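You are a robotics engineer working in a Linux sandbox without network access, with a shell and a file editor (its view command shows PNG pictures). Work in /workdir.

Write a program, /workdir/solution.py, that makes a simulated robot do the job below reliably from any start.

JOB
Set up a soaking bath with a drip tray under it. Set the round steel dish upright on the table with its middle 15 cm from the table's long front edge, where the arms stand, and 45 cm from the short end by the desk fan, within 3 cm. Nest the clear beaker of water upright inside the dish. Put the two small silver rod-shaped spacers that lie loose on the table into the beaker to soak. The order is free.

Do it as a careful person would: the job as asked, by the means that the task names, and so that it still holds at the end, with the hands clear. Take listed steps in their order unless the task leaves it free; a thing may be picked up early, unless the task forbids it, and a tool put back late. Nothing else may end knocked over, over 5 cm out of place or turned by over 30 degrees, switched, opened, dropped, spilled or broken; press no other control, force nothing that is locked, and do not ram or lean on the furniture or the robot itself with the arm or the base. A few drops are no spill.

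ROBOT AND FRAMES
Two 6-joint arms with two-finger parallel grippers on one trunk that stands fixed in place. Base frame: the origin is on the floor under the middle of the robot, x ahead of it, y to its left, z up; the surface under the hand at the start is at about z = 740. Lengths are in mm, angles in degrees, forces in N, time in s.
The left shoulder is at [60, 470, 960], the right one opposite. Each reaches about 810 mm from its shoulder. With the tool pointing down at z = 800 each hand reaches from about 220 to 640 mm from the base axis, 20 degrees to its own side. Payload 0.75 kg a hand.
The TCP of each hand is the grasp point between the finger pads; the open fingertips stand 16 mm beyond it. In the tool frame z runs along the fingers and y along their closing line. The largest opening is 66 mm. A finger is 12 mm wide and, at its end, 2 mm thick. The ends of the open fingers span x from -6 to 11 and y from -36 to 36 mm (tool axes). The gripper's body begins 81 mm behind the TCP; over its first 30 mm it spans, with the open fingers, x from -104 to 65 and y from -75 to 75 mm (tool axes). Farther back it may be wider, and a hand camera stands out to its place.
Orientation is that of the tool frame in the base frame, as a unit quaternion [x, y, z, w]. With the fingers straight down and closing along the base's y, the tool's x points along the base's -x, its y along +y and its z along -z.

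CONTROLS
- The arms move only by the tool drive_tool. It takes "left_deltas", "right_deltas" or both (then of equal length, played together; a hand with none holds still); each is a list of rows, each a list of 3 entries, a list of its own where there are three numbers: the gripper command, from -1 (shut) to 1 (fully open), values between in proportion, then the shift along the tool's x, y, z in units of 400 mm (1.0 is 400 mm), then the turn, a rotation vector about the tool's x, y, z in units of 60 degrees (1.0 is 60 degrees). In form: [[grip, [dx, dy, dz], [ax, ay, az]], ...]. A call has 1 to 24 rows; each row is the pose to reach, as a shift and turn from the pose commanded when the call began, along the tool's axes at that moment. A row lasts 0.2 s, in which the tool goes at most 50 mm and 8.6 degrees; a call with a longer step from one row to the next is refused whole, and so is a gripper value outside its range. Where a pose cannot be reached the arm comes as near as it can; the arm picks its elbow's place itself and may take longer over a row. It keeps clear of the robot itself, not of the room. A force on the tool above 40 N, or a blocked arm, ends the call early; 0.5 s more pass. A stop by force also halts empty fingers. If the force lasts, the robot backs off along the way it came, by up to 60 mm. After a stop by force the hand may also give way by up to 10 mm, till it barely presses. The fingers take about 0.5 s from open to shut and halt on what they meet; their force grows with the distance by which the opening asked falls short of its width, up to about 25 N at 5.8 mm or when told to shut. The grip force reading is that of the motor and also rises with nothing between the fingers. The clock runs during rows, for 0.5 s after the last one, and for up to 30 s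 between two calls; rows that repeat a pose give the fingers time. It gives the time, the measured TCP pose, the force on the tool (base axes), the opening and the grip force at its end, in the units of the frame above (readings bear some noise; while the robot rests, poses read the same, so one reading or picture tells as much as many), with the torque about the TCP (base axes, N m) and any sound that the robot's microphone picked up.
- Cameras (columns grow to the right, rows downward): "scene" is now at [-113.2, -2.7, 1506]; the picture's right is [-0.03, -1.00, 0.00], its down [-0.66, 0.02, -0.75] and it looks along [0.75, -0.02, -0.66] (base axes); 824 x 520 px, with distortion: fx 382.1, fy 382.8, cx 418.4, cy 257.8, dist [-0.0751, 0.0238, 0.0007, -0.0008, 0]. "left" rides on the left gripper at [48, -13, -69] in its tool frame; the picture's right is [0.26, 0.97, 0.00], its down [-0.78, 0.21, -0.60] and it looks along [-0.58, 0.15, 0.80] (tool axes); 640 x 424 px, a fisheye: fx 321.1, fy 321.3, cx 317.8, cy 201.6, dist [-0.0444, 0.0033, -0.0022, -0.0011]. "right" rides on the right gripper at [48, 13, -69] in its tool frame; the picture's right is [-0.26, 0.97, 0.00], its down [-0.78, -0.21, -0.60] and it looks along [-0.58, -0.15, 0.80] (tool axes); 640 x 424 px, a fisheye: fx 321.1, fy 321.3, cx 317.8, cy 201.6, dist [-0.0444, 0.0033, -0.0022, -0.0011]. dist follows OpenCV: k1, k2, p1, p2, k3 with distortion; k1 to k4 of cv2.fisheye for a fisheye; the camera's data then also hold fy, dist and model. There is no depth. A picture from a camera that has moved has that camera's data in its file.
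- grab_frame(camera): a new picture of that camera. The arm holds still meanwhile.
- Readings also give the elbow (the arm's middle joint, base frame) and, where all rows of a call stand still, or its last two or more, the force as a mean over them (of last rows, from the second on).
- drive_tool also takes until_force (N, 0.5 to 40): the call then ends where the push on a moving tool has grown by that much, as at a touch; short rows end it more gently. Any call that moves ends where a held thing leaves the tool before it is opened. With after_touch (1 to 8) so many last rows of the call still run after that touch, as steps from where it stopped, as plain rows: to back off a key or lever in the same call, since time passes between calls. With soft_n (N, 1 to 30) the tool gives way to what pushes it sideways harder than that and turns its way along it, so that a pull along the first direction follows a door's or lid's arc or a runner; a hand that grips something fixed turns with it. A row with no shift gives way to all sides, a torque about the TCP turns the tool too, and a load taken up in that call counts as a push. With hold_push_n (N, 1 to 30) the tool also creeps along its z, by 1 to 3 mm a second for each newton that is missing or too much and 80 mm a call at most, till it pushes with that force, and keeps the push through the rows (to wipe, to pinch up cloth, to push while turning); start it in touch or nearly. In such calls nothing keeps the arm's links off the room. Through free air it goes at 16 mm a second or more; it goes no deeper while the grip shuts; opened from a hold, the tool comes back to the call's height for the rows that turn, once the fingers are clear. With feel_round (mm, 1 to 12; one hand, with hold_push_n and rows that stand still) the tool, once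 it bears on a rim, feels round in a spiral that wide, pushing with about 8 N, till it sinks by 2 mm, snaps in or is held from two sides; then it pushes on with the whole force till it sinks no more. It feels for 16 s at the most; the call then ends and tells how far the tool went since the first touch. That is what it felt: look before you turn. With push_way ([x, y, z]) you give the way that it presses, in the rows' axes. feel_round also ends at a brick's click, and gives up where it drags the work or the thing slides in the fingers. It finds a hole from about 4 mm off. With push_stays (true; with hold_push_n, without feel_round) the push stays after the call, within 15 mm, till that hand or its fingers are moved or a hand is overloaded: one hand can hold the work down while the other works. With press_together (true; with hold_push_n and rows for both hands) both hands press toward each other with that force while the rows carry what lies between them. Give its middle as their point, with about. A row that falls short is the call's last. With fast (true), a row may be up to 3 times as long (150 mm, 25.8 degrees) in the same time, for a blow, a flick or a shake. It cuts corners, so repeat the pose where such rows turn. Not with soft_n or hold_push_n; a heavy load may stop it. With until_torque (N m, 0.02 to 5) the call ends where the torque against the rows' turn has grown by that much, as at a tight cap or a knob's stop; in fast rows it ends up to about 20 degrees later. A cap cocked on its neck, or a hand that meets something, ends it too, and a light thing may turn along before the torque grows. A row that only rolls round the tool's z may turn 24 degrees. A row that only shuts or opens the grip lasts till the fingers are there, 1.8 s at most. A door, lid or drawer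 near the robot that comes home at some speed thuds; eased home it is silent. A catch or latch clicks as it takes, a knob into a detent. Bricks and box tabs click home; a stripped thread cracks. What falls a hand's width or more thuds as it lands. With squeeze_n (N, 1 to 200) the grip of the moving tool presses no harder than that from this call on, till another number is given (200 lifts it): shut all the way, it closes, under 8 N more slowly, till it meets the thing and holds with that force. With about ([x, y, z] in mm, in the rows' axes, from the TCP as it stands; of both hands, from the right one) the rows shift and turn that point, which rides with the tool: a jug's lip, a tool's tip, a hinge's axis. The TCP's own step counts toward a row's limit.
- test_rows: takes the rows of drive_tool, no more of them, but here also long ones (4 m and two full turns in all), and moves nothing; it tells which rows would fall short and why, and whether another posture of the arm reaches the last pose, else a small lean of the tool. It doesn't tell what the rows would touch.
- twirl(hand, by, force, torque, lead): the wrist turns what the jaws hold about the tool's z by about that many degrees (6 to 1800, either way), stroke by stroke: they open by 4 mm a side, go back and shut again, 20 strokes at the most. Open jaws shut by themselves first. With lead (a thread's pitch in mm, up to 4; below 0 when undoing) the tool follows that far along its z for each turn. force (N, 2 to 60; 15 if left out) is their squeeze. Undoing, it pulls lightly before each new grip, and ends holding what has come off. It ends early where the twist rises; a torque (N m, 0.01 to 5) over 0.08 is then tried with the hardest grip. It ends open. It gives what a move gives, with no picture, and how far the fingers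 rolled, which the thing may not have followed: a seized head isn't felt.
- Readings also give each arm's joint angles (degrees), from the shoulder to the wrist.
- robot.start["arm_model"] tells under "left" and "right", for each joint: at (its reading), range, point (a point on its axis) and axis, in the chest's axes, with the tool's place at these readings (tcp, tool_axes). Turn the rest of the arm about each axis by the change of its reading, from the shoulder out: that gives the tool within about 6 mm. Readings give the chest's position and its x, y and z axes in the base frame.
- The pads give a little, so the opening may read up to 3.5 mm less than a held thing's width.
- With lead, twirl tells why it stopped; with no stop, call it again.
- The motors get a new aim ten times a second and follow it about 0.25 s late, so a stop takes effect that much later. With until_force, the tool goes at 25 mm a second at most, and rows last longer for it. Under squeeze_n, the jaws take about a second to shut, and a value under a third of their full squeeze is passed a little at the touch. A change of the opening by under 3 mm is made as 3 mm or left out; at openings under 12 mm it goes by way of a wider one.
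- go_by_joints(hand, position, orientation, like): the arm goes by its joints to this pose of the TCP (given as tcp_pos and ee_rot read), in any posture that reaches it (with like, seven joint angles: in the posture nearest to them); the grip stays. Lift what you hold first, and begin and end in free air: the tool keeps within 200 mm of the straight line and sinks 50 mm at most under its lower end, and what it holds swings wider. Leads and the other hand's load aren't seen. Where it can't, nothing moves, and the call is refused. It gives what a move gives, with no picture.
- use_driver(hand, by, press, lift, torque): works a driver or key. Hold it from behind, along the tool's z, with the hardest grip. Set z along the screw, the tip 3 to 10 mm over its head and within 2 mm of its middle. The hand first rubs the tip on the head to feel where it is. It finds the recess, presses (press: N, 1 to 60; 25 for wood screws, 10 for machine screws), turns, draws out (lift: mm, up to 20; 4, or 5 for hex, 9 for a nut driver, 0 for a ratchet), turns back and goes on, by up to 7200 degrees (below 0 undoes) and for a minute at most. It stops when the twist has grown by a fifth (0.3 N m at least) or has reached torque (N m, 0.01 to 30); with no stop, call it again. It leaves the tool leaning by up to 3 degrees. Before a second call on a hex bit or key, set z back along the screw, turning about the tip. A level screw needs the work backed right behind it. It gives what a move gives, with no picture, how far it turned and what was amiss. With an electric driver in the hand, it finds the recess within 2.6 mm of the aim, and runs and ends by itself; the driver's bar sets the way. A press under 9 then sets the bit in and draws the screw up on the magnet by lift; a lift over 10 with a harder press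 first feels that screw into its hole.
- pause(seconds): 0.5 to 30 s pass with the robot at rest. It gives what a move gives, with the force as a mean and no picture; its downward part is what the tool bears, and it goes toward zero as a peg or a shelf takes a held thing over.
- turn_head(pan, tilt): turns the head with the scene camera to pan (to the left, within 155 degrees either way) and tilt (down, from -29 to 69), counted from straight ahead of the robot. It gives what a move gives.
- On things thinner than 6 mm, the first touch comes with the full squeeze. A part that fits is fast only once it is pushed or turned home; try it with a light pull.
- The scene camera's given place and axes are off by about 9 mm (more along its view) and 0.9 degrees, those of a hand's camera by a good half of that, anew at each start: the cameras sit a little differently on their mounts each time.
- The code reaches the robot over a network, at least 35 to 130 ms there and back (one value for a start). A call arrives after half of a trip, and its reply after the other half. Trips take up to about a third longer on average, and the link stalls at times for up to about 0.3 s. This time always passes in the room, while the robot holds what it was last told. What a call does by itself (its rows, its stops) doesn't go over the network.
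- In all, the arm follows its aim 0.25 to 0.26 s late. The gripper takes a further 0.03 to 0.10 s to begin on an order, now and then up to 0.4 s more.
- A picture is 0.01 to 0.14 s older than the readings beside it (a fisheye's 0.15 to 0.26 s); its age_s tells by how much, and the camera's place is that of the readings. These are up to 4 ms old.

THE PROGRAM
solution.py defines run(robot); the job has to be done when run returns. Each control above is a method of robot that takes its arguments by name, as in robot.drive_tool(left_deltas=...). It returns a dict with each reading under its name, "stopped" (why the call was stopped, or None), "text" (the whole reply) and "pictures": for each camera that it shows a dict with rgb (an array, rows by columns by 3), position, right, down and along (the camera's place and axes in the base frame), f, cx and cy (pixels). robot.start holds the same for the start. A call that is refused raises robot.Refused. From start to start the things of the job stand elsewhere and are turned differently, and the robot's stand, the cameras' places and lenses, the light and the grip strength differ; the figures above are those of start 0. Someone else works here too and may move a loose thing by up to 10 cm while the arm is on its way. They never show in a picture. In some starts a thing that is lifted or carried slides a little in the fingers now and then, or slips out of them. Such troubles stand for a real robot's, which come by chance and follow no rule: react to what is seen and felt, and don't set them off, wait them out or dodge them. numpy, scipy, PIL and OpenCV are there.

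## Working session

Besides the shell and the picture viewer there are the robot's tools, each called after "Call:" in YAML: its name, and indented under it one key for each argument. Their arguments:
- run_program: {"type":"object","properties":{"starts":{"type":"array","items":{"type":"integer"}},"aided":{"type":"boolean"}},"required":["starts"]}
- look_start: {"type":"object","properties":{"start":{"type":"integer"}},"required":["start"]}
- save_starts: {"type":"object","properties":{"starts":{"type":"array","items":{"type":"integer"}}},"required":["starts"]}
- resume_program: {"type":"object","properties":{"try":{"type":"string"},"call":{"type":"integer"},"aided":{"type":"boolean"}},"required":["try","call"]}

Start 0 reads:
time: 0.0
left_tcp_pos: [337.4, 107.2, 1020.1]
left_ee_rot: [0.001, 1.0, 0.005, -0.004]
left_wrist_force: [0.3, -0.8, 0.6]
left_ft_torque: [0.03, 0.03, -0.03]
left_finger_gap: 66.1
left_finger_force: 0.1
left_joint angles: [52.6, 20.2, 0.0, 70.0, 0.1, 90.6, 52.5]
left_elbow: [156.8, 343.2, 1221.0]
right_tcp_pos: [309.3, -172.3, 1068.5]
right_ee_rot: [-0.001, 1.0, -0.004, -0.003]
right_wrist_force: [0.4, -0.8, 0.6]
right_ft_torque: [-0.03, 0.02, 0.02]
right_finger_gap: 66.1
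right_finger_force: 0.1
right_joint angles: [50.0, 6.1, 0.0, 80.8, 0.0, 93.7, 49.9]
right_elbow: [118.0, -400.2, 1252.0]
chest position: [-0.2, 0.0, 959.9]
chest axes: [[1.0, 0.0, 0.0], [0.0, 1.0, 0.0], [0.0, 0.0, 1.0]]
head pan, tilt: [-1.7, 41.3]
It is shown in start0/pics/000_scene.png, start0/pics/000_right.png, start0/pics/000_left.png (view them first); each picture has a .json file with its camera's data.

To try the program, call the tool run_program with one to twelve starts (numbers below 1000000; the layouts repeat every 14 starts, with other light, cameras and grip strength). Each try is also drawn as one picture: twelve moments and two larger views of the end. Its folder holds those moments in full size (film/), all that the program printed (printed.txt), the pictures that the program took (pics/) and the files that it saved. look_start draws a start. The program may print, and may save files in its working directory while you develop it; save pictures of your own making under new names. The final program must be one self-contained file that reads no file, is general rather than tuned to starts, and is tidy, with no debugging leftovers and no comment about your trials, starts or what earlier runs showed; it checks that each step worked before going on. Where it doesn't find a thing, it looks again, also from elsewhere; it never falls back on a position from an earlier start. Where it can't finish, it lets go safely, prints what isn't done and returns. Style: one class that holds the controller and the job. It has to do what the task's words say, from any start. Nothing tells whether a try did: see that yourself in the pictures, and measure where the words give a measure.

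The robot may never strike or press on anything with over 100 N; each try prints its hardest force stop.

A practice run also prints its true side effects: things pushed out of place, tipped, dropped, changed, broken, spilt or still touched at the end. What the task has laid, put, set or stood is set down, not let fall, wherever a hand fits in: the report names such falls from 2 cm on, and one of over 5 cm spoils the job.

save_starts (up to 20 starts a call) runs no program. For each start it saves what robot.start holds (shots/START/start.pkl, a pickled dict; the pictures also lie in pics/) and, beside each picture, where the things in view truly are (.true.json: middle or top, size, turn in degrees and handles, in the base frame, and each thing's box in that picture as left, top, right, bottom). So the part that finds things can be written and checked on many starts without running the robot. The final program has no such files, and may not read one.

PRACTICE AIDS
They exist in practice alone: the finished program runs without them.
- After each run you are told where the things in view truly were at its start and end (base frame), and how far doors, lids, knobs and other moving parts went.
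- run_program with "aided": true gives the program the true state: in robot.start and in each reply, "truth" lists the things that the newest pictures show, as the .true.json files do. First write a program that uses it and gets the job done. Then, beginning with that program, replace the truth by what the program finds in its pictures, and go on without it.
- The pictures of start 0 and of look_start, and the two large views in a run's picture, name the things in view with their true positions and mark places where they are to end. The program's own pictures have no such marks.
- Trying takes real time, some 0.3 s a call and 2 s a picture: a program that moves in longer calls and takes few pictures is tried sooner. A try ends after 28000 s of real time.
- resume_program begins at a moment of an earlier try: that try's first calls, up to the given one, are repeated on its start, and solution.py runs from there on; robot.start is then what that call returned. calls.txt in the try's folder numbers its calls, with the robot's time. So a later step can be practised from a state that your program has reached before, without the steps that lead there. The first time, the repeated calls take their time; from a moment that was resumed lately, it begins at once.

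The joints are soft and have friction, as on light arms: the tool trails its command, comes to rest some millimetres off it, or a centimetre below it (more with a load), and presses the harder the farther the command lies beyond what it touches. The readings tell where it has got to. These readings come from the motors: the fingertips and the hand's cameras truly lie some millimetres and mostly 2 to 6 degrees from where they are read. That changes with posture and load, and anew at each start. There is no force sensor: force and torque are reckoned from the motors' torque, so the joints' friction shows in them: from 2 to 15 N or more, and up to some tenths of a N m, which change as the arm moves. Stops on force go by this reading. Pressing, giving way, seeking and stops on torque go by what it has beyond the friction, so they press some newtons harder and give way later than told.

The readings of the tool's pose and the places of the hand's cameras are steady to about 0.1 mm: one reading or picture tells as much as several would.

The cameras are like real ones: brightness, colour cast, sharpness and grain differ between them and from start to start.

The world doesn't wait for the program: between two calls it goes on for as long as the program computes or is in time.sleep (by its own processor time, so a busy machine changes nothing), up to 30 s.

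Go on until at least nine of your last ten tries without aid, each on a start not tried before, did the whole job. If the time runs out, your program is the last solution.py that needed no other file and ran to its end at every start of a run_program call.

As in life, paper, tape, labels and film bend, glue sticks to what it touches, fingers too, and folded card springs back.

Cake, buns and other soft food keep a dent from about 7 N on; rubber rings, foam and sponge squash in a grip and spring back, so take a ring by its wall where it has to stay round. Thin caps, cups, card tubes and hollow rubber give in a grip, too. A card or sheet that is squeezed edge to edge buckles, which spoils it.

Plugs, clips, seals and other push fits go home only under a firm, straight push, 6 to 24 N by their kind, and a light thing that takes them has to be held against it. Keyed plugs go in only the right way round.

```bash
cd /workdir; ls -laR . | head -50; cat start0/pics/*.json; nproc; free -g; python3 -c "import cv2, scipy, numpy; print(cv2.__version__, scipy.__version__, numpy.__version__)"; python3 --version; pip list 2>/dev/null
```

```text
.:
total 16
drwxr-xr-x  4 agent agent 4096 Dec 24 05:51 .
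drwxr-xr-x 22 root  root  4096 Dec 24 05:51 ..
drwxr-xr-x  2 agent agent 4096 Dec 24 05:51 pics
drwxr-xr-x  3 agent agent 4096 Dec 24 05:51 start0

./pics:
total 8
drwxr-xr-x 2 agent agent 4096 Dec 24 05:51 .
drwxr-xr-x 4 agent agent 4096 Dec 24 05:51 ..

./start0:
total 12
drwxr-xr-x 3 agent agent 4096 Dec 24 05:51 .
drwxr-xr-x 4 agent agent 4096 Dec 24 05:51 ..
drwxr-xr-x 2 agent agent 4096 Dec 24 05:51 pics

./start0/pics:
total 1396
drwxr-xr-x 2 agent agent   4096 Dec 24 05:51 .
drwxr-xr-x 3 agent agent   4096 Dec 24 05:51 ..
-rw-r--r-- 1 agent agent    272 Jan  1  1970 000_left.json
-rw-r--r-- 1 agent agent 417446 Jan  1  1970 000_left.png
-rw-r--r-- 1 agent agent    275 Jan  1  1970 000_right.json
-rw-r--r-- 1 agent agent 355377 Jan  1  1970 000_right.png
-rw-r--r-- 1 agent agent    275 Jan  1  1970 000_scene.json
-rw-r--r-- 1 agent agent 631984 Jan  1  1970 000_scene.png
{"position": [290.0, 93.4, 1089.2], "right": [-0.2551, 0.9668, 0.0136], "down": [0.7809, 0.1977, 0.5926], "along": [0.5703, 0.1618, -0.8053], "f": 321.1, "cx": 317.8, "cy": 201.6, "fy": 321.3, "dist": [-0.0444, 0.0033, -0.0022, -0.0011], "model": "fisheye", "age_s": 0.22}{"position": [260.4, -158.2, 1137.9], "right": [0.2533, 0.9674, -0.0082], "down": [0.7794, -0.199, 0.5941], "along": [0.5731, -0.157, -0.8043], "f": 321.1, "cx": 317.8, "cy": 201.6, "fy": 321.3, "dist": [-0.0444, 0.0033, -0.0022, -0.0011], "model": "fisheye", "age_s": 0.228}{"position": [-113.2, -2.7, 1506.0], "right": [-0.0289, -0.9996, 0.0], "down": [-0.6593, 0.019, -0.7517], "along": [0.7513, -0.0217, -0.6596], "f": 382.1, "cx": 418.4, "cy": 257.8, "fy": 382.8, "dist": [-0.0751, 0.0238, 0.0007, -0.0008, 0], "model": "radial", "age_s": 0.099}2
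               total        used        free      shared  buff/cache   available
Mem:               3           0           3           0           0           3
Swap:              0           0           0
4.12.0 1.16.1 2.3.5
Python 3.13.15
```

View /workdir/start0/pics/000_scene.png

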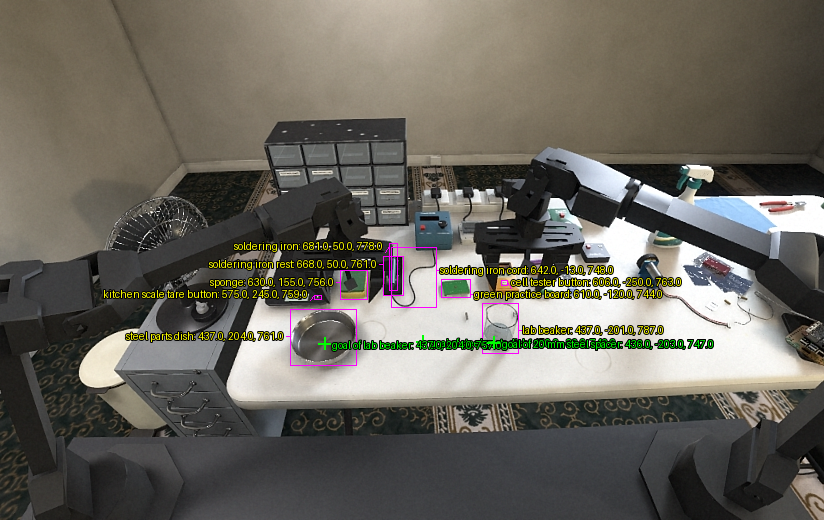

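View /workdir/start0/pics/000_left.png

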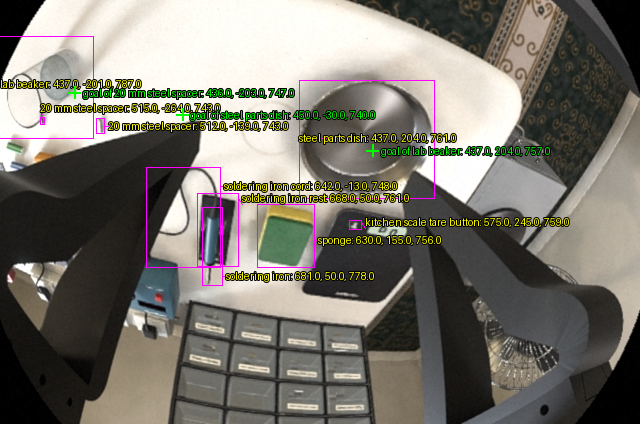

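View /workdir/start0/pics/000_right.png

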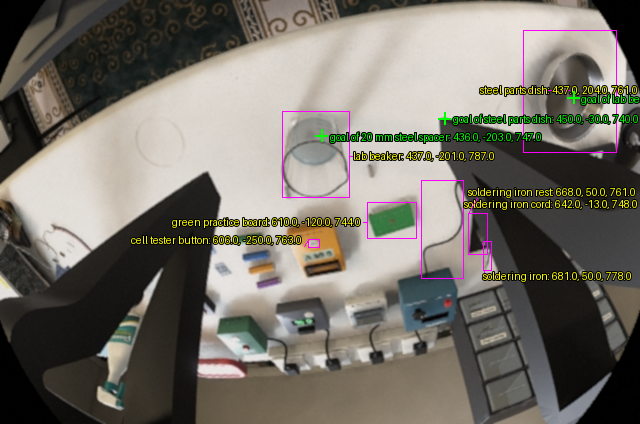

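Call:
save_starts:
  starts: [0,1,2,3,4,5,6,7,8,9,10,11,12,13,14,15,16,17,18,19]

```text
shots/0: start.pkl, pics/000_scene.true.json, pics/000_right.true.json, pics/000_left.true.json
shots/1: start.pkl, pics/000_scene.true.json, pics/000_right.true.json, pics/000_left.true.json
shots/2: start.pkl, pics/000_scene.true.json, pics/000_right.true.json, pics/000_left.true.json
shots/3: start.pkl, pics/000_scene.true.json, pics/000_right.true.json, pics/000_left.true.json
shots/4: start.pkl, pics/000_scene.true.json, pics/000_right.true.json, pics/000_left.true.json
shots/5: start.pkl, pics/000_scene.true.json, pics/000_right.true.json, pics/000_left.true.json
shots/6: start.pkl, pics/000_scene.true.json, pics/000_right.true.json, pics/000_left.true.json
shots/7: start.pkl, pics/000_scene.true.json, pics/000_right.true.json, pics/000_left.true.json
shots/8: start.pkl, pics/000_scene.true.json, pics/000_right.true.json, pics/000_left.true.json
shots/9: start.pkl, pics/000_scene.true.json, pics/000_right.true.json, pics/000_left.true.json
shots/10: start.pkl, pics/000_scene.true.json, pics/000_right.true.json, pics/000_left.true.json
shots/11: start.pkl, pics/000_scene.true.json, pics/000_right.true.json, pics/000_left.true.json
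shots/12: start.pkl, pics/000_scene.true.json, pics/000_right.true.json, pics/000_left.true.json
shots/13: start.pkl, pics/000_scene.true.json, pics/000_right.true.json, pics/000_left.true.json
shots/14: start.pkl, pics/000_scene.true.json, pics/000_right.true.json, pics/000_left.true.json
shots/15: start.pkl, pics/000_scene.true.json, pics/000_right.true.json, pics/000_left.true.json
shots/16: start.pkl, pics/000_scene.true.json, pics/000_right.true.json, pics/000_left.true.json
shots/17: start.pkl, pics/000_scene.true.json, pics/000_right.true.json, pics/000_left.true.json
shots/18: start.pkl, pics/000_scene.true.json, pics/000_right.true.json, pics/000_left.true.json
shots/19: start.pkl, pics/000_scene.true.json, pics/000_right.true.json, pics/000_left.true.json
```

```bash
cd /workdir; ls -R shots/0; cat shots/0/pics/000_scene.true.json; echo; cat shots/0/pics/000_left.true.json; echo; python3 -c "
import pickle
d=pickle.load(open('shots/0/start.pkl','rb'))
for k,v in d.items():
    if k=='pictures':
        for c,p in v.items(): print(c,{a:(b if a!='rgb' else b.shape) for a,b in p.items()})
    else: print(k,repr(v))
"
```

```text
shots/0:
pics
start.pkl

shots/0/pics:
000_left.json
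000_left.png
000_left.true.json
000_right.json
000_right.png
000_right.true.json
000_scene.json
000_scene.png
000_scene.true.json
{"time_s": 0.0, "things": [{"name": "steel parts dish", "centre": [437.0, 204.0, 761.0], "size": [150.0, 146.0, 42.0], "yaw": -9.0, "tilt": 0, "foot_top_z": [740.0, 782.0], "box": [290, 309, 356, 365]}, {"name": "table front strip", "top": [435.0, -170.0, 740.0], "size": [1080.0, 220.0], "yaw": -90.0}, {"name": "lab beaker", "centre": [437.0, -201.0, 787.0], "size": [75.0, 71.0, 95.0], "yaw": -122.0, "tilt": 0, "foot_top_z": [740.0, 835.0], "box": [482, 303, 518, 353]}, {"name": "20 mm steel spacer", "centre": [515.0, -264.0, 743.0], "size": [20.0, 6.0, 5.0], "yaw": -10.0, "tilt": 0, "foot_top_z": [740.0, 745.0]}, {"name": "20 mm steel spacer", "centre": [512.0, -139.0, 743.0], "size": [20.0, 6.0, 5.0], "yaw": -180.0, "tilt": 0, "foot_top_z": [740.0, 745.0]}, {"name": "kitchen scale tare button", "centre": [575.0, 245.0, 759.0], "handles": [[575.0, 245.0, 761.0]], "moves": "slides", "axis": [0.0, 0.0, -1.0], "now": -0.0, "shut_open": [0.0, 2.0], "box": [314, 295, 321, 299]}, {"name": "sponge", "centre": [630.0, 155.0, 756.0], "corners": [[675.0, 125.0, 769.0], [675.0, 185.0, 743.0], [585.0, 185.0, 743.0], [585.0, 125.0, 743.0]], "top_z": 772.0, "box": [340, 270, 367, 299]}, {"name": "soldering iron", "centre": [681.0, 50.0, 778.0], "size": [16.0, 174.0, 16.0], "yaw": -90.0, "tilt": 0, "foot_top_z": [770.0, 786.0], "box": [389, 243, 397, 290]}, {"name": "soldering iron cord", "centre": [642.0, -13.0, 748.0], "corners": [[770.0, -70.0, 754.0], [563.0, 51.0, 776.0], [545.0, 20.0, 749.0], [770.0, -70.0, 754.0]], "top_z": 778.0, "box": [391, 247, 436, 307]}, {"name": "soldering iron rest", "centre": [668.0, 50.0, 761.0], "size": [50.0, 150.0, 42.0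], "yaw": -90.0, "tilt": 0, "foot_top_z": [740.0, 782.0], "box": [383, 256, 403, 295]}, {"name": "cell tester button", "centre": [606.0, -250.0, 763.0], "handles": [[606.0, -250.0, 765.0]], "moves": "slides", "axis": [0.0, 0.0, -1.0], "now": -0.0, "shut_open": [0.0, 2.0], "box": [501, 280, 507, 285]}, {"name": "green practice board", "centre": [610.0, -120.0, 744.0], "size": [70.0, 50.0, 9.0], "yaw": -84.0, "tilt": 0, "foot_top_z": [740.0, 749.0], "box": [441, 279, 470, 297]}]}
{"time_s": 0.0, "things": [{"name": "steel parts dish", "centre": [437.0, 204.0, 761.0], "size": [150.0, 146.0, 42.0], "yaw": -9.0, "tilt": 0, "foot_top_z": [740.0, 782.0], "box": [299, 80, 434, 198]}, {"name": "table front strip", "top": [435.0, -170.0, 740.0], "size": [1080.0, 220.0], "yaw": -90.0}, {"name": "lab beaker", "centre": [437.0, -201.0, 787.0], "size": [75.0, 71.0, 95.0], "yaw": -122.0, "tilt": 0, "foot_top_z": [740.0, 835.0], "box": [-2, 36, 93, 138]}, {"name": "20 mm steel spacer", "centre": [515.0, -264.0, 743.0], "size": [20.0, 6.0, 5.0], "yaw": -10.0, "tilt": 0, "foot_top_z": [740.0, 745.0], "box": [40, 117, 44, 124]}, {"name": "20 mm steel spacer", "centre": [512.0, -139.0, 743.0], "size": [20.0, 6.0, 5.0], "yaw": -180.0, "tilt": 0, "foot_top_z": [740.0, 745.0], "box": [96, 118, 104, 133]}, {"name": "kitchen scale tare button", "centre": [575.0, 245.0, 759.0], "handles": [[575.0, 245.0, 761.0]], "moves": "slides", "axis": [0.0, 0.0, -1.0], "now": -0.0, "shut_open": [0.0, 2.0], "box": [349, 220, 361, 229]}, {"name": "sponge", "centre": [630.0, 155.0, 756.0], "corners": [[675.0, 125.0, 769.0], [675.0, 185.0, 743.0], [585.0, 185.0, 743.0], [585.0, 125.0, 743.0]], "top_z": 772.0, "box": [257, 204, 314, 267]}, {"name": "soldering iron", "centre": [681.0, 50.0, 778.0], "size": [16.0,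 174.0, 16.0], "yaw": -90.0, "tilt": 0, "foot_top_z": [770.0, 786.0], "box": [202, 207, 222, 285]}, {"name": "soldering iron cord", "centre": [642.0, -13.0, 748.0], "corners": [[770.0, -70.0, 754.0], [563.0, 51.0, 776.0], [545.0, 20.0, 749.0], [770.0, -70.0, 754.0]], "top_z": 778.0, "box": [146, 167, 220, 267]}, {"name": "soldering iron rest", "centre": [668.0, 50.0, 761.0], "size": [50.0, 150.0, 42.0], "yaw": -90.0, "tilt": 0, "foot_top_z": [740.0, 782.0], "box": [197, 193, 238, 266]}, {"name": "cell tester button", "centre": [606.0, -250.0, 763.0], "handles": [[606.0, -250.0, 765.0]], "moves": "slides", "axis": [0.0, 0.0, -1.0], "now": -0.0, "shut_open": [0.0, 2.0]}, {"name": "green practice board", "centre": [610.0, -120.0, 744.0], "size": [70.0, 50.0, 9.0], "yaw": -84.0, "tilt": 0, "foot_top_z": [740.0, 749.0]}]}
stopped None
text 'time: 0.0\nleft_tcp_pos: [337.4, 107.2, 1020.1]\nleft_ee_rot: [0.001, 1.0, 0.005, -0.004]\nleft_wrist_force: [0.3, -0.8, 0.6]\nleft_ft_torque: [0.03, 0.03, -0.03]\nleft_finger_gap: 66.1\nleft_finger_force: 0.1\nleft_joint angles: [52.6, 20.2, 0.0, 70.0, 0.1, 90.6, 52.5]\nleft_elbow: [156.8, 343.2, 1221.0]\nright_tcp_pos: [309.3, -172.3, 1068.5]\nright_ee_rot: [-0.001, 1.0, -0.004, -0.003]\nright_wrist_force: [0.4, -0.8, 0.6]\nright_ft_torque: [-0.03, 0.02, 0.02]\nright_finger_gap: 66.1\nright_finger_force: 0.1\nright_joint angles: [50.0, 6.1, 0.0, 80.8, 0.0, 93.7, 49.9]\nright_elbow: [118.0, -400.2, 1252.0]\nchest position: [-0.2, 0.0, 959.9]\nchest axes: [[1.0, 0.0, 0.0], [0.0, 1.0, 0.0], [0.0, 0.0, 1.0]]\nhead pan, tilt: [-1.7, 41.3]'
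time 0.0
left_tcp_pos [337.4, 107.2, 1020.1]
left_ee_rot [0.001, 1.0, 0.005, -0.004]
left_wrist_force [0.3, -0.8, 0.6]
left_ft_torque [0.03, 0.03, -0.03]
left_finger_gap 66.1
left_finger_force 0.1
left_joint angles [52.6, 20.2, 0.0, 70.0, 0.1, 90.6, 52.5]
left_elbow [156.8, 343.2, 1221.0]
right_tcp_pos [309.3, -172.3, 1068.5]
right_ee_rot [-0.001, 1.0, -0.004, -0.003]
right_wrist_force [0.4, -0.8, 0.6]
right_ft_torque [-0.03, 0.02, 0.02]
right_finger_gap 66.1
right_finger_force 0.1
right_joint angles [50.0, 6.1, 0.0, 80.8, 0.0, 93.7, 49.9]
right_elbow [118.0, -400.2, 1252.0]
chest position [-0.2, 0.0, 959.9]
chest axes [[1.0, 0.0, 0.0], [0.0, 1.0, 0.0], [0.0, 0.0, 1.0]]
head pan, tilt [-1.7, 41.3]
scene {'position': array([-113.2,   -2.7, 1506. ]), 'right': array([-0.0289, -0.9996,  0.    ]), 'down': array([-0.6593,  0.019 , -0.7517]), 'along': array([ 0.7513, -0.0217, -0.6596]), 'f': 382.1, 'cx': 418.4, 'cy': 257.8, 'fy': 382.8, 'dist': array([-0.0751,  0.0238,  0.0007, -0.0008,  0.    ]), 'model': 'radial', 'age_s': 0.099, 'rgb': (520, 824, 3)}
right {'position': array([ 260.4, -158.2, 1137.9]), 'right': array([ 0.2533,  0.9674, -0.0082]), 'down': array([ 0.7794, -0.199 ,  0.5941]), 'along': array([ 0.5731, -0.157 , -0.8043]), 'f': 321.1, 'cx': 317.8, 'cy': 201.6, 'fy': 321.3, 'dist': array([-0.0444,  0.0033, -0.0022, -0.0011]), 'model': 'fisheye', 'age_s': 0.228, 'rgb': (424, 640, 3)}
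left {'position': array([ 290. ,   93.4, 1089.2]), 'right': array([-0.2551,  0.9668,  0.0136]), 'down': array([0.7809, 0.1977, 0.5926]), 'along': array([ 0.5703,  0.1618, -0.8053]), 'f': 321.1, 'cx': 317.8, 'cy': 201.6, 'fy': 321.3, 'dist': array([-0.0444,  0.0033, -0.0022, -0.0011]), 'model': 'fisheye', 'age_s': 0.22, 'rgb': (424, 640, 3)}
arm_model {'left': {'at': [52.59, 20.2, 0.0, 70.03, 0.06, 90.6, 52.46], 'range': [[-175.0, 175.0], [-104.0, 70.0], [0.0, 0.0], [2.0, 178.0], [-175.0, 175.0], [-105.0, 126.0], [-175.0, 175.0]], 'point': [[60.0, 470.0, -48.0], [60.0, 470.0, 0.0], [60.0, 470.0, 0.0], [156.9, 343.3, 261.0], [278.4, 184.5, 260.2], [339.2, 105.0, 259.8], [338.2, 106.2, 155.1]], 'axis': [[0.0, 0.0, -1.0], [0.7943, 0.6076, 0.0], [0.0, 0.0, 0.0], [0.7943, 0.6076, 0.0], [-0.6076, 0.7943, 0.004], [0.7943, 0.6076, -0.0011], [0.0096, -0.0108, 0.9999]], 'slides': [False, False, False, False, False, False, False], 'tcp': [337.3, 107.2, 60.1], 'tool_axes': [[-1.0, 0.0014, 0.0088], [0.0015, 0.9999, 0.0108], [-0.0088, 0.0108, -0.9999]]}, 'right': {'at': [50.05, 6.08, 0.0, 80.83, -0.01, 93.7, 49.88], 'range': [[-175.0, 175.0], [-104.0, 70.0], [0.0, 0.0], [2.0, 178.0], [-175.0, 175.0], [-105.0, 126.0], [-175.0, 175.0]], 'point': [[60.0, -470.0, -48.1], [60.0, -470.0, 0.0], [60.0, -470.0, 0.0], [118.4, -400.3, 292.0], [246.7, -247.2, 302.8], [310.8, -170.6, 308.2], [310.1, -171.5, 203.5]], 'axis': [[0.0, 0.0, 1.0], [-0.7666, 0.6421, 0.0], [0.0, 0.0, 0.0], [-0.7666, 0.6421, 0.0], [0.6412, 0.7655, 0.054], [-0.7666, 0.6421, -0.0001], [-0.0067, -0.0082, -0.9999]], 'slides': [False, False, False, False, False, False, False], 'tcp': [309.5, -172.3, 108.5], 'tool_axes': [[-1.0, -0.0021, 0.0059], [-0.0022, 1.0, -0.0082], [-0.0059, -0.0082, -0.9999]]}}
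```

```bash
cd /workdir; cat > tab.py <<'E'
import json,pickle,sys
for s in range(20):
    d=pickle.load(open(f'shots/{s}/start.pkl','rb'))
    t=json.load(open(f'shots/{s}/pics/000_scene.true.json'))['things']
    print(s,'L',d['left_tcp_pos'],'R',d['right_tcp_pos'],d['head pan, tilt'],d['chest position'], d['pictures']['scene']['position'])
    for x in t:
        if any(k in x['name'] for k in ['dish','beaker','spacer','strip']): print('    ',x['name'],x.get('centre',x.get('top')),x['size'],x['yaw'],x.get('tilt'),x.get('box'))
    print('     others',[ (x['name'],x['centre'][:2]) for x in t if not any(k in x['name'] for k in ['dish','beaker','spacer','strip'])])
E
python3 tab.py
```

```text
0 L [337.4, 107.2, 1020.1] R [309.3, -172.3, 1068.5] [-1.7, 41.3] [-0.2, 0.0, 959.9] [-113.2   -2.7 1506. ]
     steel parts dish [437.0, 204.0, 761.0] [150.0, 146.0, 42.0] -9.0 0 [290, 309, 356, 365]
     table front strip [435.0, -170.0, 740.0] [1080.0, 220.0] -90.0 None None
     lab beaker [437.0, -201.0, 787.0] [75.0, 71.0, 95.0] -122.0 0 [482, 303, 518, 353]
     20 mm steel spacer [515.0, -264.0, 743.0] [20.0, 6.0, 5.0] -10.0 0 None
     20 mm steel spacer [512.0, -139.0, 743.0] [20.0, 6.0, 5.0] -180.0 0 None
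     others [('kitchen scale tare button', [575.0, 245.0]), ('sponge', [630.0, 155.0]), ('soldering iron', [681.0, 50.0]), ('soldering iron cord', [642.0, -13.0]), ('soldering iron rest', [668.0, 50.0]), ('cell tester button', [606.0, -250.0]), ('green practice board', [610.0, -120.0])]
1 L [348.1, 64.2, 1019.4] R [360.8, -211.7, 1021.8] [6.1, 49.8] [-0.1, -0.0, 960.0] [-122.1    9.1 1492.6]
     steel parts dish [390.0, 187.0, 761.0] [150.0, 146.0, 42.0] 2.0 0 [337, 264, 397, 316]
     table front strip [385.0, -170.0, 740.0] [1080.0, 220.0] -90.0 None None
     lab beaker [356.0, -259.0, 787.0] [75.0, 71.0, 95.0] 121.0 0 [530, 287, 570, 333]
     20 mm steel spacer [492.0, -279.0, 743.0] [20.0, 6.0, 5.0] 148.0 0 None
     20 mm steel spacer [466.0, -138.0, 743.0] [20.0, 6.0, 5.0] 175.0 0 None
     others [('cell tester button', [556.0, -250.0]), ('soldering iron', [631.0, 50.0]), ('green practice board', [560.0, -120.0]), ('orange cell tester', [585.0, -250.0]), ('green rechargeable cell', [533.0, -355.0]), ('kitchen scale tare button', [525.0, 245.0]), ('sponge', [580.0, 155.0]), ('soldering iron cord', [592.0, -13.0]), ('blue rechargeable cell', [575.0, -358.0]), ('soldering iron rest', [618.0, 50.0]), ('orange rechargeable cell', [609.0, -361.0])]
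2 L [348.3, 63.7, 1019.1] R [365.3, -292.2, 1096.8] [-8.5, 54.9] [0.0, 0.1, 959.9] [-128.3  -11.8 1485.3]
     steel parts dish [350.0, 150.0, 761.0] [150.0, 146.0, 42.0] -90.0 0 [302, 247, 361, 300]
     table front strip [335.0, -170.0, 740.0] [1080.0, 220.0] -90.0 None None
     lab beaker [381.0, -277.0, 787.0] [75.0, 71.0, 95.0] -110.0 0 [479, 215, 511, 259]
     20 mm steel spacer [309.0, -211.0, 743.0] [20.0, 6.0, 5.0] -92.0 0 None
     20 mm steel spacer [353.0, -127.0, 743.0] [20.0, 6.0, 5.0] 74.0 0 None
     others [('soldering iron', [581.0, 50.0]), ('sponge', [530.0, 155.0]), ('kitchen scale tare button', [475.0, 245.0]), ('soldering iron cord', [542.0, -13.0]), ('soldering iron rest', [568.0, 50.0]), ('cell tester button', [506.0, -250.0]), ('green practice board', [510.0, -120.0]), ('green rechargeable cell', [483.0, -355.0]), ('orange cell tester', [535.0, -250.0]), ('blue rechargeable cell', [525.0, -358.0]), ('blue memory card', [490.0, -440.0])]
3 L [279.5, 76.6, 1055.5] R [287.5, -207.2, 1129.7] [-11.0, 51.0] [-0.1, -0.1, 959.9] [-124.4  -16.1 1490.8]
     steel parts dish [435.0, 147.0, 761.0] [150.0, 146.0, 42.0] -178.0 0 [255, 251, 328, 313]
     table front strip [435.0, -170.0, 740.0] [1080.0, 220.0] -90.0 None None
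     lab beaker [412.0, -278.0, 787.0] [75.0, 71.0, 95.0] 105.0 0 [475, 226, 513, 279]
     20 mm steel spacer [476.0, -257.0, 743.0] [20.0, 6.0, 5.0] -92.0 0 None
     others [('kitchen scale tare button', [575.0, 245.0])]
4 L [326.8, 136.6, 1042.7] R [300.0, -188.7, 1132.0] [-13.0, 61.8] [0.1, -0.0, 960.2] [-138.1  -15.8 1476.3]
     steel parts dish [351.0, 171.0, 761.0] [150.0, 146.0, 42.0] -96.0 0 [215, 195, 299, 269]
     table front strip [335.0, -120.0, 740.0] [1080.0, 220.0] -90.0 None None
     lab beaker [317.0, -138.0, 787.0] [75.0, 71.0, 95.0] -99.0 0 [408, 176, 451, 238]
     20 mm steel spacer [446.0, -197.0, 743.0] [20.0, 6.0, 5.0] 128.0 0 [437, 161, 445, 169]
     20 mm steel spacer [403.0, -140.0, 743.0] [20.0, 6.0, 5.0] -55.0 0 None
     others [('soldering iron', [581.0, 100.0]), ('kitchen scale tare button', [475.0, 295.0]), ('sponge', [530.0, 205.0]), ('soldering iron cord', [542.0, 37.0]), ('soldering iron rest', [568.0, 100.0]), ('green practice board', [510.0, -70.0]), ('cell tester button', [506.0, -200.0]), ('kitchen scale', [561.0, 350.0]), ('green rechargeable cell', [483.0, -305.0]), ('orange cell tester', [535.0, -200.0])]
5 L [345.2, 78.0, 1019.7] R [344.6, -236.6, 1074.9] [-5.2, 59.1] [-0.2, 0.1, 960.0] [-133.1   -6.8 1479.7]
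     steel parts dish [449.0, 69.0, 761.0] [150.0, 146.0, 42.0] 167.0 0 [319, 160, 393, 222]
     table front strip [435.0, -170.0, 740.0] [1080.0, 220.0] -90.0 None None
     lab beaker [508.0, -238.0, 787.0] [75.0, 71.0, 95.0] 165.0 0 [482, 126, 522, 182]
     20 mm steel spacer [424.0, -248.0, 743.0] [20.0, 6.0, 5.0] -22.0 0 [507, 195, 511, 203]
     20 mm steel spacer [508.0, -168.0, 743.0] [20.0, 6.0, 5.0] -53.0 0 [462, 168, 470, 175]
     others [('kitchen scale tare button', [575.0, 245.0]), ('soldering iron', [681.0, 50.0]), ('sponge', [630.0, 155.0]), ('cell tester button', [606.0, -250.0]), ('soldering iron cord', [642.0, -13.0]), ('green rechargeable cell', [583.0, -355.0]), ('soldering iron rest', [668.0, 50.0]), ('green practice board', [610.0, -120.0]), ('orange cell tester', [635.0, -250.0]), ('blue rechargeable cell', [625.0, -358.0])]
6 L [344.5, 82.1, 1020.1] R [334.6, -250.3, 1101.8] [1.7, 63.5] [0.1, 0.2, 959.9] [-138.8    2.1 1474.2]
     steel parts dish [381.0, 143.0, 761.0] [150.0, 146.0, 42.0] -80.0 0 [338, 165, 403, 221]
     table front strip [385.0, -170.0, 740.0] [1080.0, 220.0] -90.0 None None
     lab beaker [293.0, -244.0, 787.0] [75.0, 71.0, 95.0] 91.0 0 [522, 197, 568, 248]
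     20 mm steel spacer [362.0, -144.0, 743.0] [20.0, 6.0, 5.0] -120.0 0 None
     20 mm steel spacer [486.0, -214.0, 743.0] [20.0, 6.0, 5.0] 161.0 0 None
     others [('kitchen scale tare button', [525.0, 245.0]), ('soldering iron', [631.0, 50.0]), ('sponge', [580.0, 155.0]), ('soldering iron cord', [592.0, -13.0]), ('soldering iron rest', [618.0, 50.0]), ('cell tester button', [556.0, -250.0]), ('green practice board', [560.0, -120.0]), ('green rechargeable cell', [533.0, -355.0]), ('orange cell tester', [585.0, -250.0]), ('kitchen scale', [611.0, 300.0]), ('blue rechargeable cell', [575.0, -358.0])]
7 L [342.0, 92.3, 1020.1] R [303.7, -182.4, 1106.0] [6.0, 66.7] [-0.1, 0.1, 960.1] [-143.8    6.7 1470.5]
     steel parts dish [400.0, 150.0, 761.0] [150.0, 146.0, 42.0] -90.0 0 [354, 127, 417, 181]
     table front strip [385.0, -170.0, 740.0] [1080.0, 220.0] -90.0 None None
     lab beaker [306.0, -216.0, 787.0] [75.0, 71.0, 95.0] 5.0 0 [521, 170, 565, 219]
     20 mm steel spacer [394.0, -122.0, 743.0] [20.0, 6.0, 5.0] -19.0 0 None
     others [('kitchen scale tare button', [525.0, 245.0]), ('soldering iron', [631.0, 50.0]), ('sponge', [580.0, 155.0]), ('soldering iron cord', [592.0, -13.0]), ('soldering iron rest', [618.0, 50.0]), ('green practice board', [560.0, -120.0]), ('cell tester button', [556.0, -250.0]), ('kitchen scale', [611.0, 300.0])]
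8 L [352.5, 38.5, 1019.7] R [330.1, -257.4, 1117.5] [7.7, 40.2] [-0.1, -0.0, 960.1] [-113.3   12.8 1507.7]
     steel parts dish [408.0, 158.0, 761.0] [150.0, 146.0, 42.0] 87.0 0 [360, 316, 418, 366]
     table front strip [385.0, -220.0, 740.0] [1080.0, 220.0] -90.0 None None
     lab beaker [420.0, -333.0, 787.0] [75.0, 71.0, 95.0] -56.0 0 [563, 331, 604, 376]
     20 mm steel spacer [375.0, -185.0, 743.0] [20.0, 6.0, 5.0] -129.0 0 None
     20 mm steel spacer [440.0, -217.0, 743.0] [20.0, 6.0, 5.0] 50.0 0 None
     others [('soldering iron', [631.0, 0.0]), ('kitchen scale tare button', [525.0, 195.0]), ('sponge', [580.0, 105.0]), ('soldering iron cord', [592.0, -63.0]), ('soldering iron rest', [618.0, 0.0]), ('green practice board', [560.0, -170.0]), ('cell tester button', [556.0, -300.0]), ('kitchen scale', [611.0, 250.0]), ('green rechargeable cell', [533.0, -405.0]), ('orange cell tester', [585.0, -300.0])]
9 L [345.3, 78.9, 1019.7] R [358.3, -215.9, 1021.7] [6.8, 63.7] [-0.1, 0.1, 960.0] [-139.5    8.  1474. ]
     steel parts dish [400.0, 150.0, 761.0] [150.0, 146.0, 42.0] -90.0 0 [340, 138, 412, 201]
     table front strip [385.0, -170.0, 740.0] [1080.0, 220.0] -90.0 None None
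     lab beaker [404.0, -186.0, 787.0] [75.0, 71.0, 95.0] -138.0 0 [519, 147, 566, 204]
     20 mm steel spacer [469.0, -310.0, 743.0] [20.0, 6.0, 5.0] -160.0 0 [588, 166, 594, 175]
     20 mm steel spacer [499.0, -123.0, 743.0] [20.0, 6.0, 5.0] -128.0 0 [502, 149, 510, 156]
     others [('cell tester button', [556.0, -250.0]), ('soldering iron', [631.0, 50.0]), ('kitchen scale tare button', [525.0, 245.0]), ('orange cell tester', [585.0, -250.0]), ('green practice board', [560.0, -120.0]), ('green rechargeable cell', [533.0, -355.0]), ('sponge', [580.0, 155.0]), ('soldering iron cord', [592.0, -13.0]), ('blue rechargeable cell', [575.0, -358.0]), ('soldering iron rest', [618.0, 50.0]), ('orange rechargeable cell', [609.0, -361.0])]
10 L [284.5, 57.8, 1057.5] R [429.4, -366.0, 1067.4] [3.5, 48.6] [0.1, -0.2, 960.2] [-120.4    5.3 1494.4]
     steel parts dish [337.0, 126.0, 761.0] [150.0, 146.0, 42.0] -172.0 0 [335, 285, 412, 353]
     table front strip [335.0, -170.0, 740.0] [1080.0, 220.0] -90.0 None None
     lab beaker [245.0, -249.0, 787.0] [75.0, 71.0, 95.0] 176.0 0 [550, 336, 603, 392]
     20 mm steel spacer [369.0, -170.0, 743.0] [20.0, 6.0, 5.0] 13.0 0 [517, 316, 523, 326]
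     20 mm steel spacer [455.0, -144.0, 743.0] [20.0, 6.0, 5.0] -136.0 0 [501, 283, 510, 291]
     others [('green rechargeable cell', [483.0, -355.0]), ('cell tester button', [506.0, -250.0]), ('blue rechargeable cell', [525.0, -358.0]), ('blue memory card', [490.0, -440.0]), ('orange rechargeable cell', [559.0, -361.0]), ('orange cell tester', [535.0, -250.0]), ('black memory card', [550.0, -440.0]), ('purple rechargeable cell', [601.0, -364.0]), ('soldering iron', [581.0, 50.0]), ('kitchen scale tare button', [475.0, 245.0]), ('sponge', [530.0, 155.0])]
11 L [337.5, 106.3, 1050.4] R [346.9, -234.0, 1092.9] [-1.3, 51.7] [-0.0, -0.0, 959.9] [-123.7   -1.8 1489.8]
     steel parts dish [450.0, 200.0, 761.0] [150.0, 146.0, 42.0] -90.0 0 [266, 228, 341, 291]
     table front strip [435.0, -120.0, 740.0] [1080.0, 220.0] -90.0 None None
     lab beaker [497.0, -258.0, 787.0] [75.0, 71.0, 95.0] 86.0 0 [506, 205, 550, 260]
     20 mm steel spacer [458.0, -174.0, 743.0] [20.0, 6.0, 5.0] 52.0 0 [482, 259, 492, 266]
     20 mm steel spacer [554.0, -154.0, 743.0] [20.0, 6.0, 5.0] 38.0 0 [469, 225, 477, 232]
     others [('soldering iron', [681.0, 100.0]), ('cell tester button', [606.0, -200.0]), ('kitchen scale tare button', [575.0, 295.0]), ('green rechargeable cell', [583.0, -305.0]), ('sponge', [630.0, 205.0]), ('soldering iron cord', [642.0, 37.0]), ('green practice board', [610.0, -70.0]), ('orange cell tester', [635.0, -200.0])]
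12 L [350.6, 48.5, 1019.1] R [376.0, -243.9, 1021.7] [-6.2, 45.3] [0.0, -0.1, 959.8] [-117.4   -9.7 1499.5]
     steel parts dish [341.0, 222.0, 761.0] [150.0, 146.0, 42.0] -92.0 0 [268, 307, 333, 365]
     table front strip [335.0, -170.0, 740.0] [1080.0, 220.0] -90.0 None None
     lab beaker [398.0, -319.0, 787.0] [75.0, 71.0, 95.0] 157.0 0 [498, 271, 532, 315]
     20 mm steel spacer [386.0, -140.0, 743.0] [20.0, 6.0, 5.0] -82.0 0 None
     20 mm steel spacer [452.0, -181.0, 743.0] [20.0, 6.0, 5.0] 135.0 0 None
     others [('cell tester button', [506.0, -250.0]), ('soldering iron', [581.0, 50.0]), ('orange cell tester', [535.0, -250.0]), ('green rechargeable cell', [483.0, -355.0]), ('green practice board', [510.0, -120.0]), ('sponge', [530.0, 155.0]), ('blue rechargeable cell', [525.0, -358.0]), ('soldering iron cord', [542.0, -13.0]), ('kitchen scale tare button', [475.0, 245.0]), ('soldering iron rest', [568.0, 50.0]), ('orange rechargeable cell', [559.0, -361.0])]
13 L [347.9, 66.7, 1018.8] R [384.0, -287.5, 1044.7] [-15.6, 50.1] [-0.0, 0.1, 960.1] [-125.   -22.8 1492.1]
     steel parts dish [338.0, 89.0, 761.0] [150.0, 146.0, 42.0] 83.0 0 [289, 290, 352, 347]
     table front strip [335.0, -170.0, 740.0] [1080.0, 220.0] -90.0 None None
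     lab beaker [286.0, -257.0, 787.0] [75.0, 71.0, 95.0] 0.0 0 [449, 277, 482, 323]
     20 mm steel spacer [432.0, -224.0, 743.0] [20.0, 6.0, 5.0] 88.0 0 None
     20 mm steel spacer [455.0, -86.0, 743.0] [20.0, 6.0, 5.0] -146.0 0 None
     others [('cell tester button', [506.0, -250.0]), ('soldering iron', [581.0, 50.0]), ('green rechargeable cell', [483.0, -355.0]), ('sponge', [530.0, 155.0]), ('orange cell tester', [535.0, -250.0]), ('kitchen scale tare button', [475.0, 245.0]), ('blue rechargeable cell', [525.0, -358.0]), ('soldering iron cord', [542.0, -13.0]), ('soldering iron rest', [568.0, 50.0]), ('orange rechargeable cell', [559.0, -361.0]), ('blue memory card', [490.0, -440.0])]
14 L [343.4, 86.0, 1019.3] R [313.2, -165.3, 1080.5] [21.6, 44.4] [-0.0, -0.1, 960.1] [-122.5   33.5 1501. ]
     steel parts dish [437.0, 204.0, 761.0] [150.0, 146.0, 42.0] -9.0 0 [409, 284, 467, 333]
     table front strip [435.0, -170.0, 740.0] [1080.0, 220.0] -90.0 None None
     lab beaker [437.0, -201.0, 787.0] [75.0, 71.0, 95.0] -122.0 0 [581, 332, 627, 381]
     20 mm steel spacer [512.0, -139.0, 743.0] [20.0, 6.0, 5.0] -180.0 0 None
     others [('kitchen scale tare button', [575.0, 245.0]), ('soldering iron', [681.0, 50.0]), ('sponge', [630.0, 155.0]), ('soldering iron cord', [642.0, -13.0]), ('soldering iron rest', [668.0, 50.0]), ('green practice board', [610.0, -120.0]), ('cell tester button', [606.0, -250.0])]
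15 L [340.5, 97.4, 1019.6] R [347.0, -234.6, 1081.9] [-7.7, 47.5] [-0.1, -0.0, 959.8] [-119.9  -11.8 1496.1]
     steel parts dish [390.0, 187.0, 761.0] [150.0, 146.0, 42.0] 2.0 0 [261, 284, 329, 342]
     table front strip [385.0, -170.0, 740.0] [1080.0, 220.0] -90.0 None None
     lab beaker [356.0, -259.0, 787.0] [75.0, 71.0, 95.0] 121.0 0 [474, 277, 511, 325]
     20 mm steel spacer [492.0, -279.0, 743.0] [20.0, 6.0, 5.0] 148.0 0 None
     20 mm steel spacer [466.0, -138.0, 743.0] [20.0, 6.0, 5.0] 175.0 0 None
     others [('kitchen scale tare button', [525.0, 245.0]), ('soldering iron', [631.0, 50.0]), ('sponge', [580.0, 155.0]), ('cell tester button', [556.0, -250.0]), ('soldering iron cord', [592.0, -13.0]), ('soldering iron rest', [618.0, 50.0]), ('green rechargeable cell', [533.0, -355.0]), ('orange cell tester', [585.0, -250.0]), ('green practice board', [560.0, -120.0]), ('blue rechargeable cell', [575.0, -358.0]), ('kitchen scale', [611.0, 300.0])]
16 L [350.9, 49.5, 1018.8] R [377.4, -265.5, 1084.1] [9.2, 45.6] [0.1, -0.3, 960.1] [-118.3   14.4 1499.1]
     steel parts dish [350.0, 150.0, 761.0] [150.0, 146.0, 42.0] -90.0 0 [366, 296, 435, 356]
     table front strip [335.0, -170.0, 740.0] [1080.0, 220.0] -90.0 None None
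     lab beaker [381.0, -277.0, 787.0] [75.0, 71.0, 95.0] -110.0 0 [578, 310, 627, 363]
     20 mm steel spacer [309.0, -211.0, 743.0] [20.0, 6.0, 5.0] -92.0 0 [561, 370, 571, 376]
     20 mm steel spacer [353.0, -127.0, 743.0] [20.0, 6.0, 5.0] 74.0 0 [520, 346, 530, 352]
     others [('soldering iron', [581.0, 50.0]), ('sponge', [530.0, 155.0]), ('soldering iron cord', [542.0, -13.0]), ('kitchen scale tare button', [475.0, 245.0]), ('soldering iron rest', [568.0, 50.0]), ('cell tester button', [506.0, -250.0]), ('green practice board', [510.0, -120.0]), ('green rechargeable cell', [483.0, -355.0]), ('orange cell tester', [535.0, -250.0]), ('blue rechargeable cell', [525.0, -358.0]), ('orange rechargeable cell', [559.0, -361.0])]
17 L [352.7, 34.5, 1018.8] R [295.7, -195.7, 1110.0] [2.4, 49.6] [0.2, 0.0, 960.1] [-121.4    3.6 1492.9]
     steel parts dish [435.0, 147.0, 761.0] [150.0, 146.0, 42.0] -178.0 0 [342, 247, 399, 295]
     table front strip [435.0, -170.0, 740.0] [1080.0, 220.0] -90.0 None None
     lab beaker [412.0, -278.0, 787.0] [75.0, 71.0, 95.0] 105.0 0 [517, 258, 554, 302]
     20 mm steel spacer [476.0, -257.0, 743.0] [20.0, 6.0, 5.0] -92.0 0 None
     others [('soldering iron', [681.0, 50.0]), ('soldering iron cord', [642.0, -13.0]), ('sponge', [630.0, 155.0]), ('kitchen scale tare button', [575.0, 245.0]), ('green practice board', [610.0, -120.0]), ('soldering iron rest', [668.0, 50.0])]
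18 L [341.4, 94.1, 1020.3] R [307.5, -176.2, 1070.5] [-7.5, 61.7] [-0.2, -0.2, 960.1] [-136.8   -9.1 1476.3]
     steel parts dish [351.0, 171.0, 761.0] [150.0, 146.0, 42.0] -96.0 0 [268, 191, 338, 252]
     table front strip [335.0, -120.0, 740.0] [1080.0, 220.0] -90.0 None None
     lab beaker [317.0, -138.0, 787.0] [75.0, 71.0, 95.0] -99.0 0 [431, 187, 468, 240]
     20 mm steel spacer [446.0, -197.0, 743.0] [20.0, 6.0, 5.0] 128.0 0 None
     20 mm steel spacer [403.0, -140.0, 743.0] [20.0, 6.0, 5.0] -55.0 0 None
     others [('soldering iron', [581.0, 100.0]), ('sponge', [530.0, 205.0]), ('soldering iron cord', [542.0, 37.0]), ('kitchen scale tare button', [475.0, 295.0]), ('soldering iron rest', [568.0, 100.0]), ('cell tester button', [506.0, -200.0]), ('green practice board', [510.0, -70.0]), ('green rechargeable cell', [483.0, -305.0]), ('orange cell tester', [535.0, -200.0]), ('blue rechargeable cell', [525.0, -308.0]), ('soldering station switch', [698.0, 13.0])]
19 L [282.0, 67.1, 1054.3] R [348.2, -231.1, 1076.9] [18.9, 42.4] [0.1, 0.1, 960.1] [-119.3   30.1 1504.1]
     steel parts dish [449.0, 69.0, 761.0] [150.0, 146.0, 42.0] 167.0 0 [446, 306, 511, 362]
     table front strip [435.0, -170.0, 740.0] [1080.0, 220.0] -90.0 None None
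     lab beaker [508.0, -238.0, 787.0] [75.0, 71.0, 95.0] 165.0 0 [593, 318, 639, 368]
     20 mm steel spacer [424.0, -248.0, 743.0] [20.0, 6.0, 5.0] -22.0 0 [611, 382, 617, 390]
     20 mm steel spacer [508.0, -168.0, 743.0] [20.0, 6.0, 5.0] -53.0 0 None
     others [('cell tester button', [606.0, -250.0]), ('green rechargeable cell', [583.0, -355.0]), ('orange cell tester', [635.0, -250.0]), ('green practice board', [610.0, -120.0]), ('blue rechargeable cell', [625.0, -358.0])]
```

```bash
cd /workdir; mkdir -p v; python3 -c "
import cv2,numpy as np
im=cv2.imread('shots/0/pics/000_scene.png')
cv2.imwrite('v/a.png',cv2.resize(im,None,fx=2,fy=2,interpolation=cv2.INTER_CUBIC))
ims=[cv2.imread(f'shots/{s}/pics/000_scene.png')[180:430,150:750] for s in range(14)]
ims.append(ims[0]*0)
cv2.imwrite('v/b.png',np.vstack([np.hstack(ims[i*3:i*3+3]) for i in range(5)]))
"
```

```text
(no output)
```

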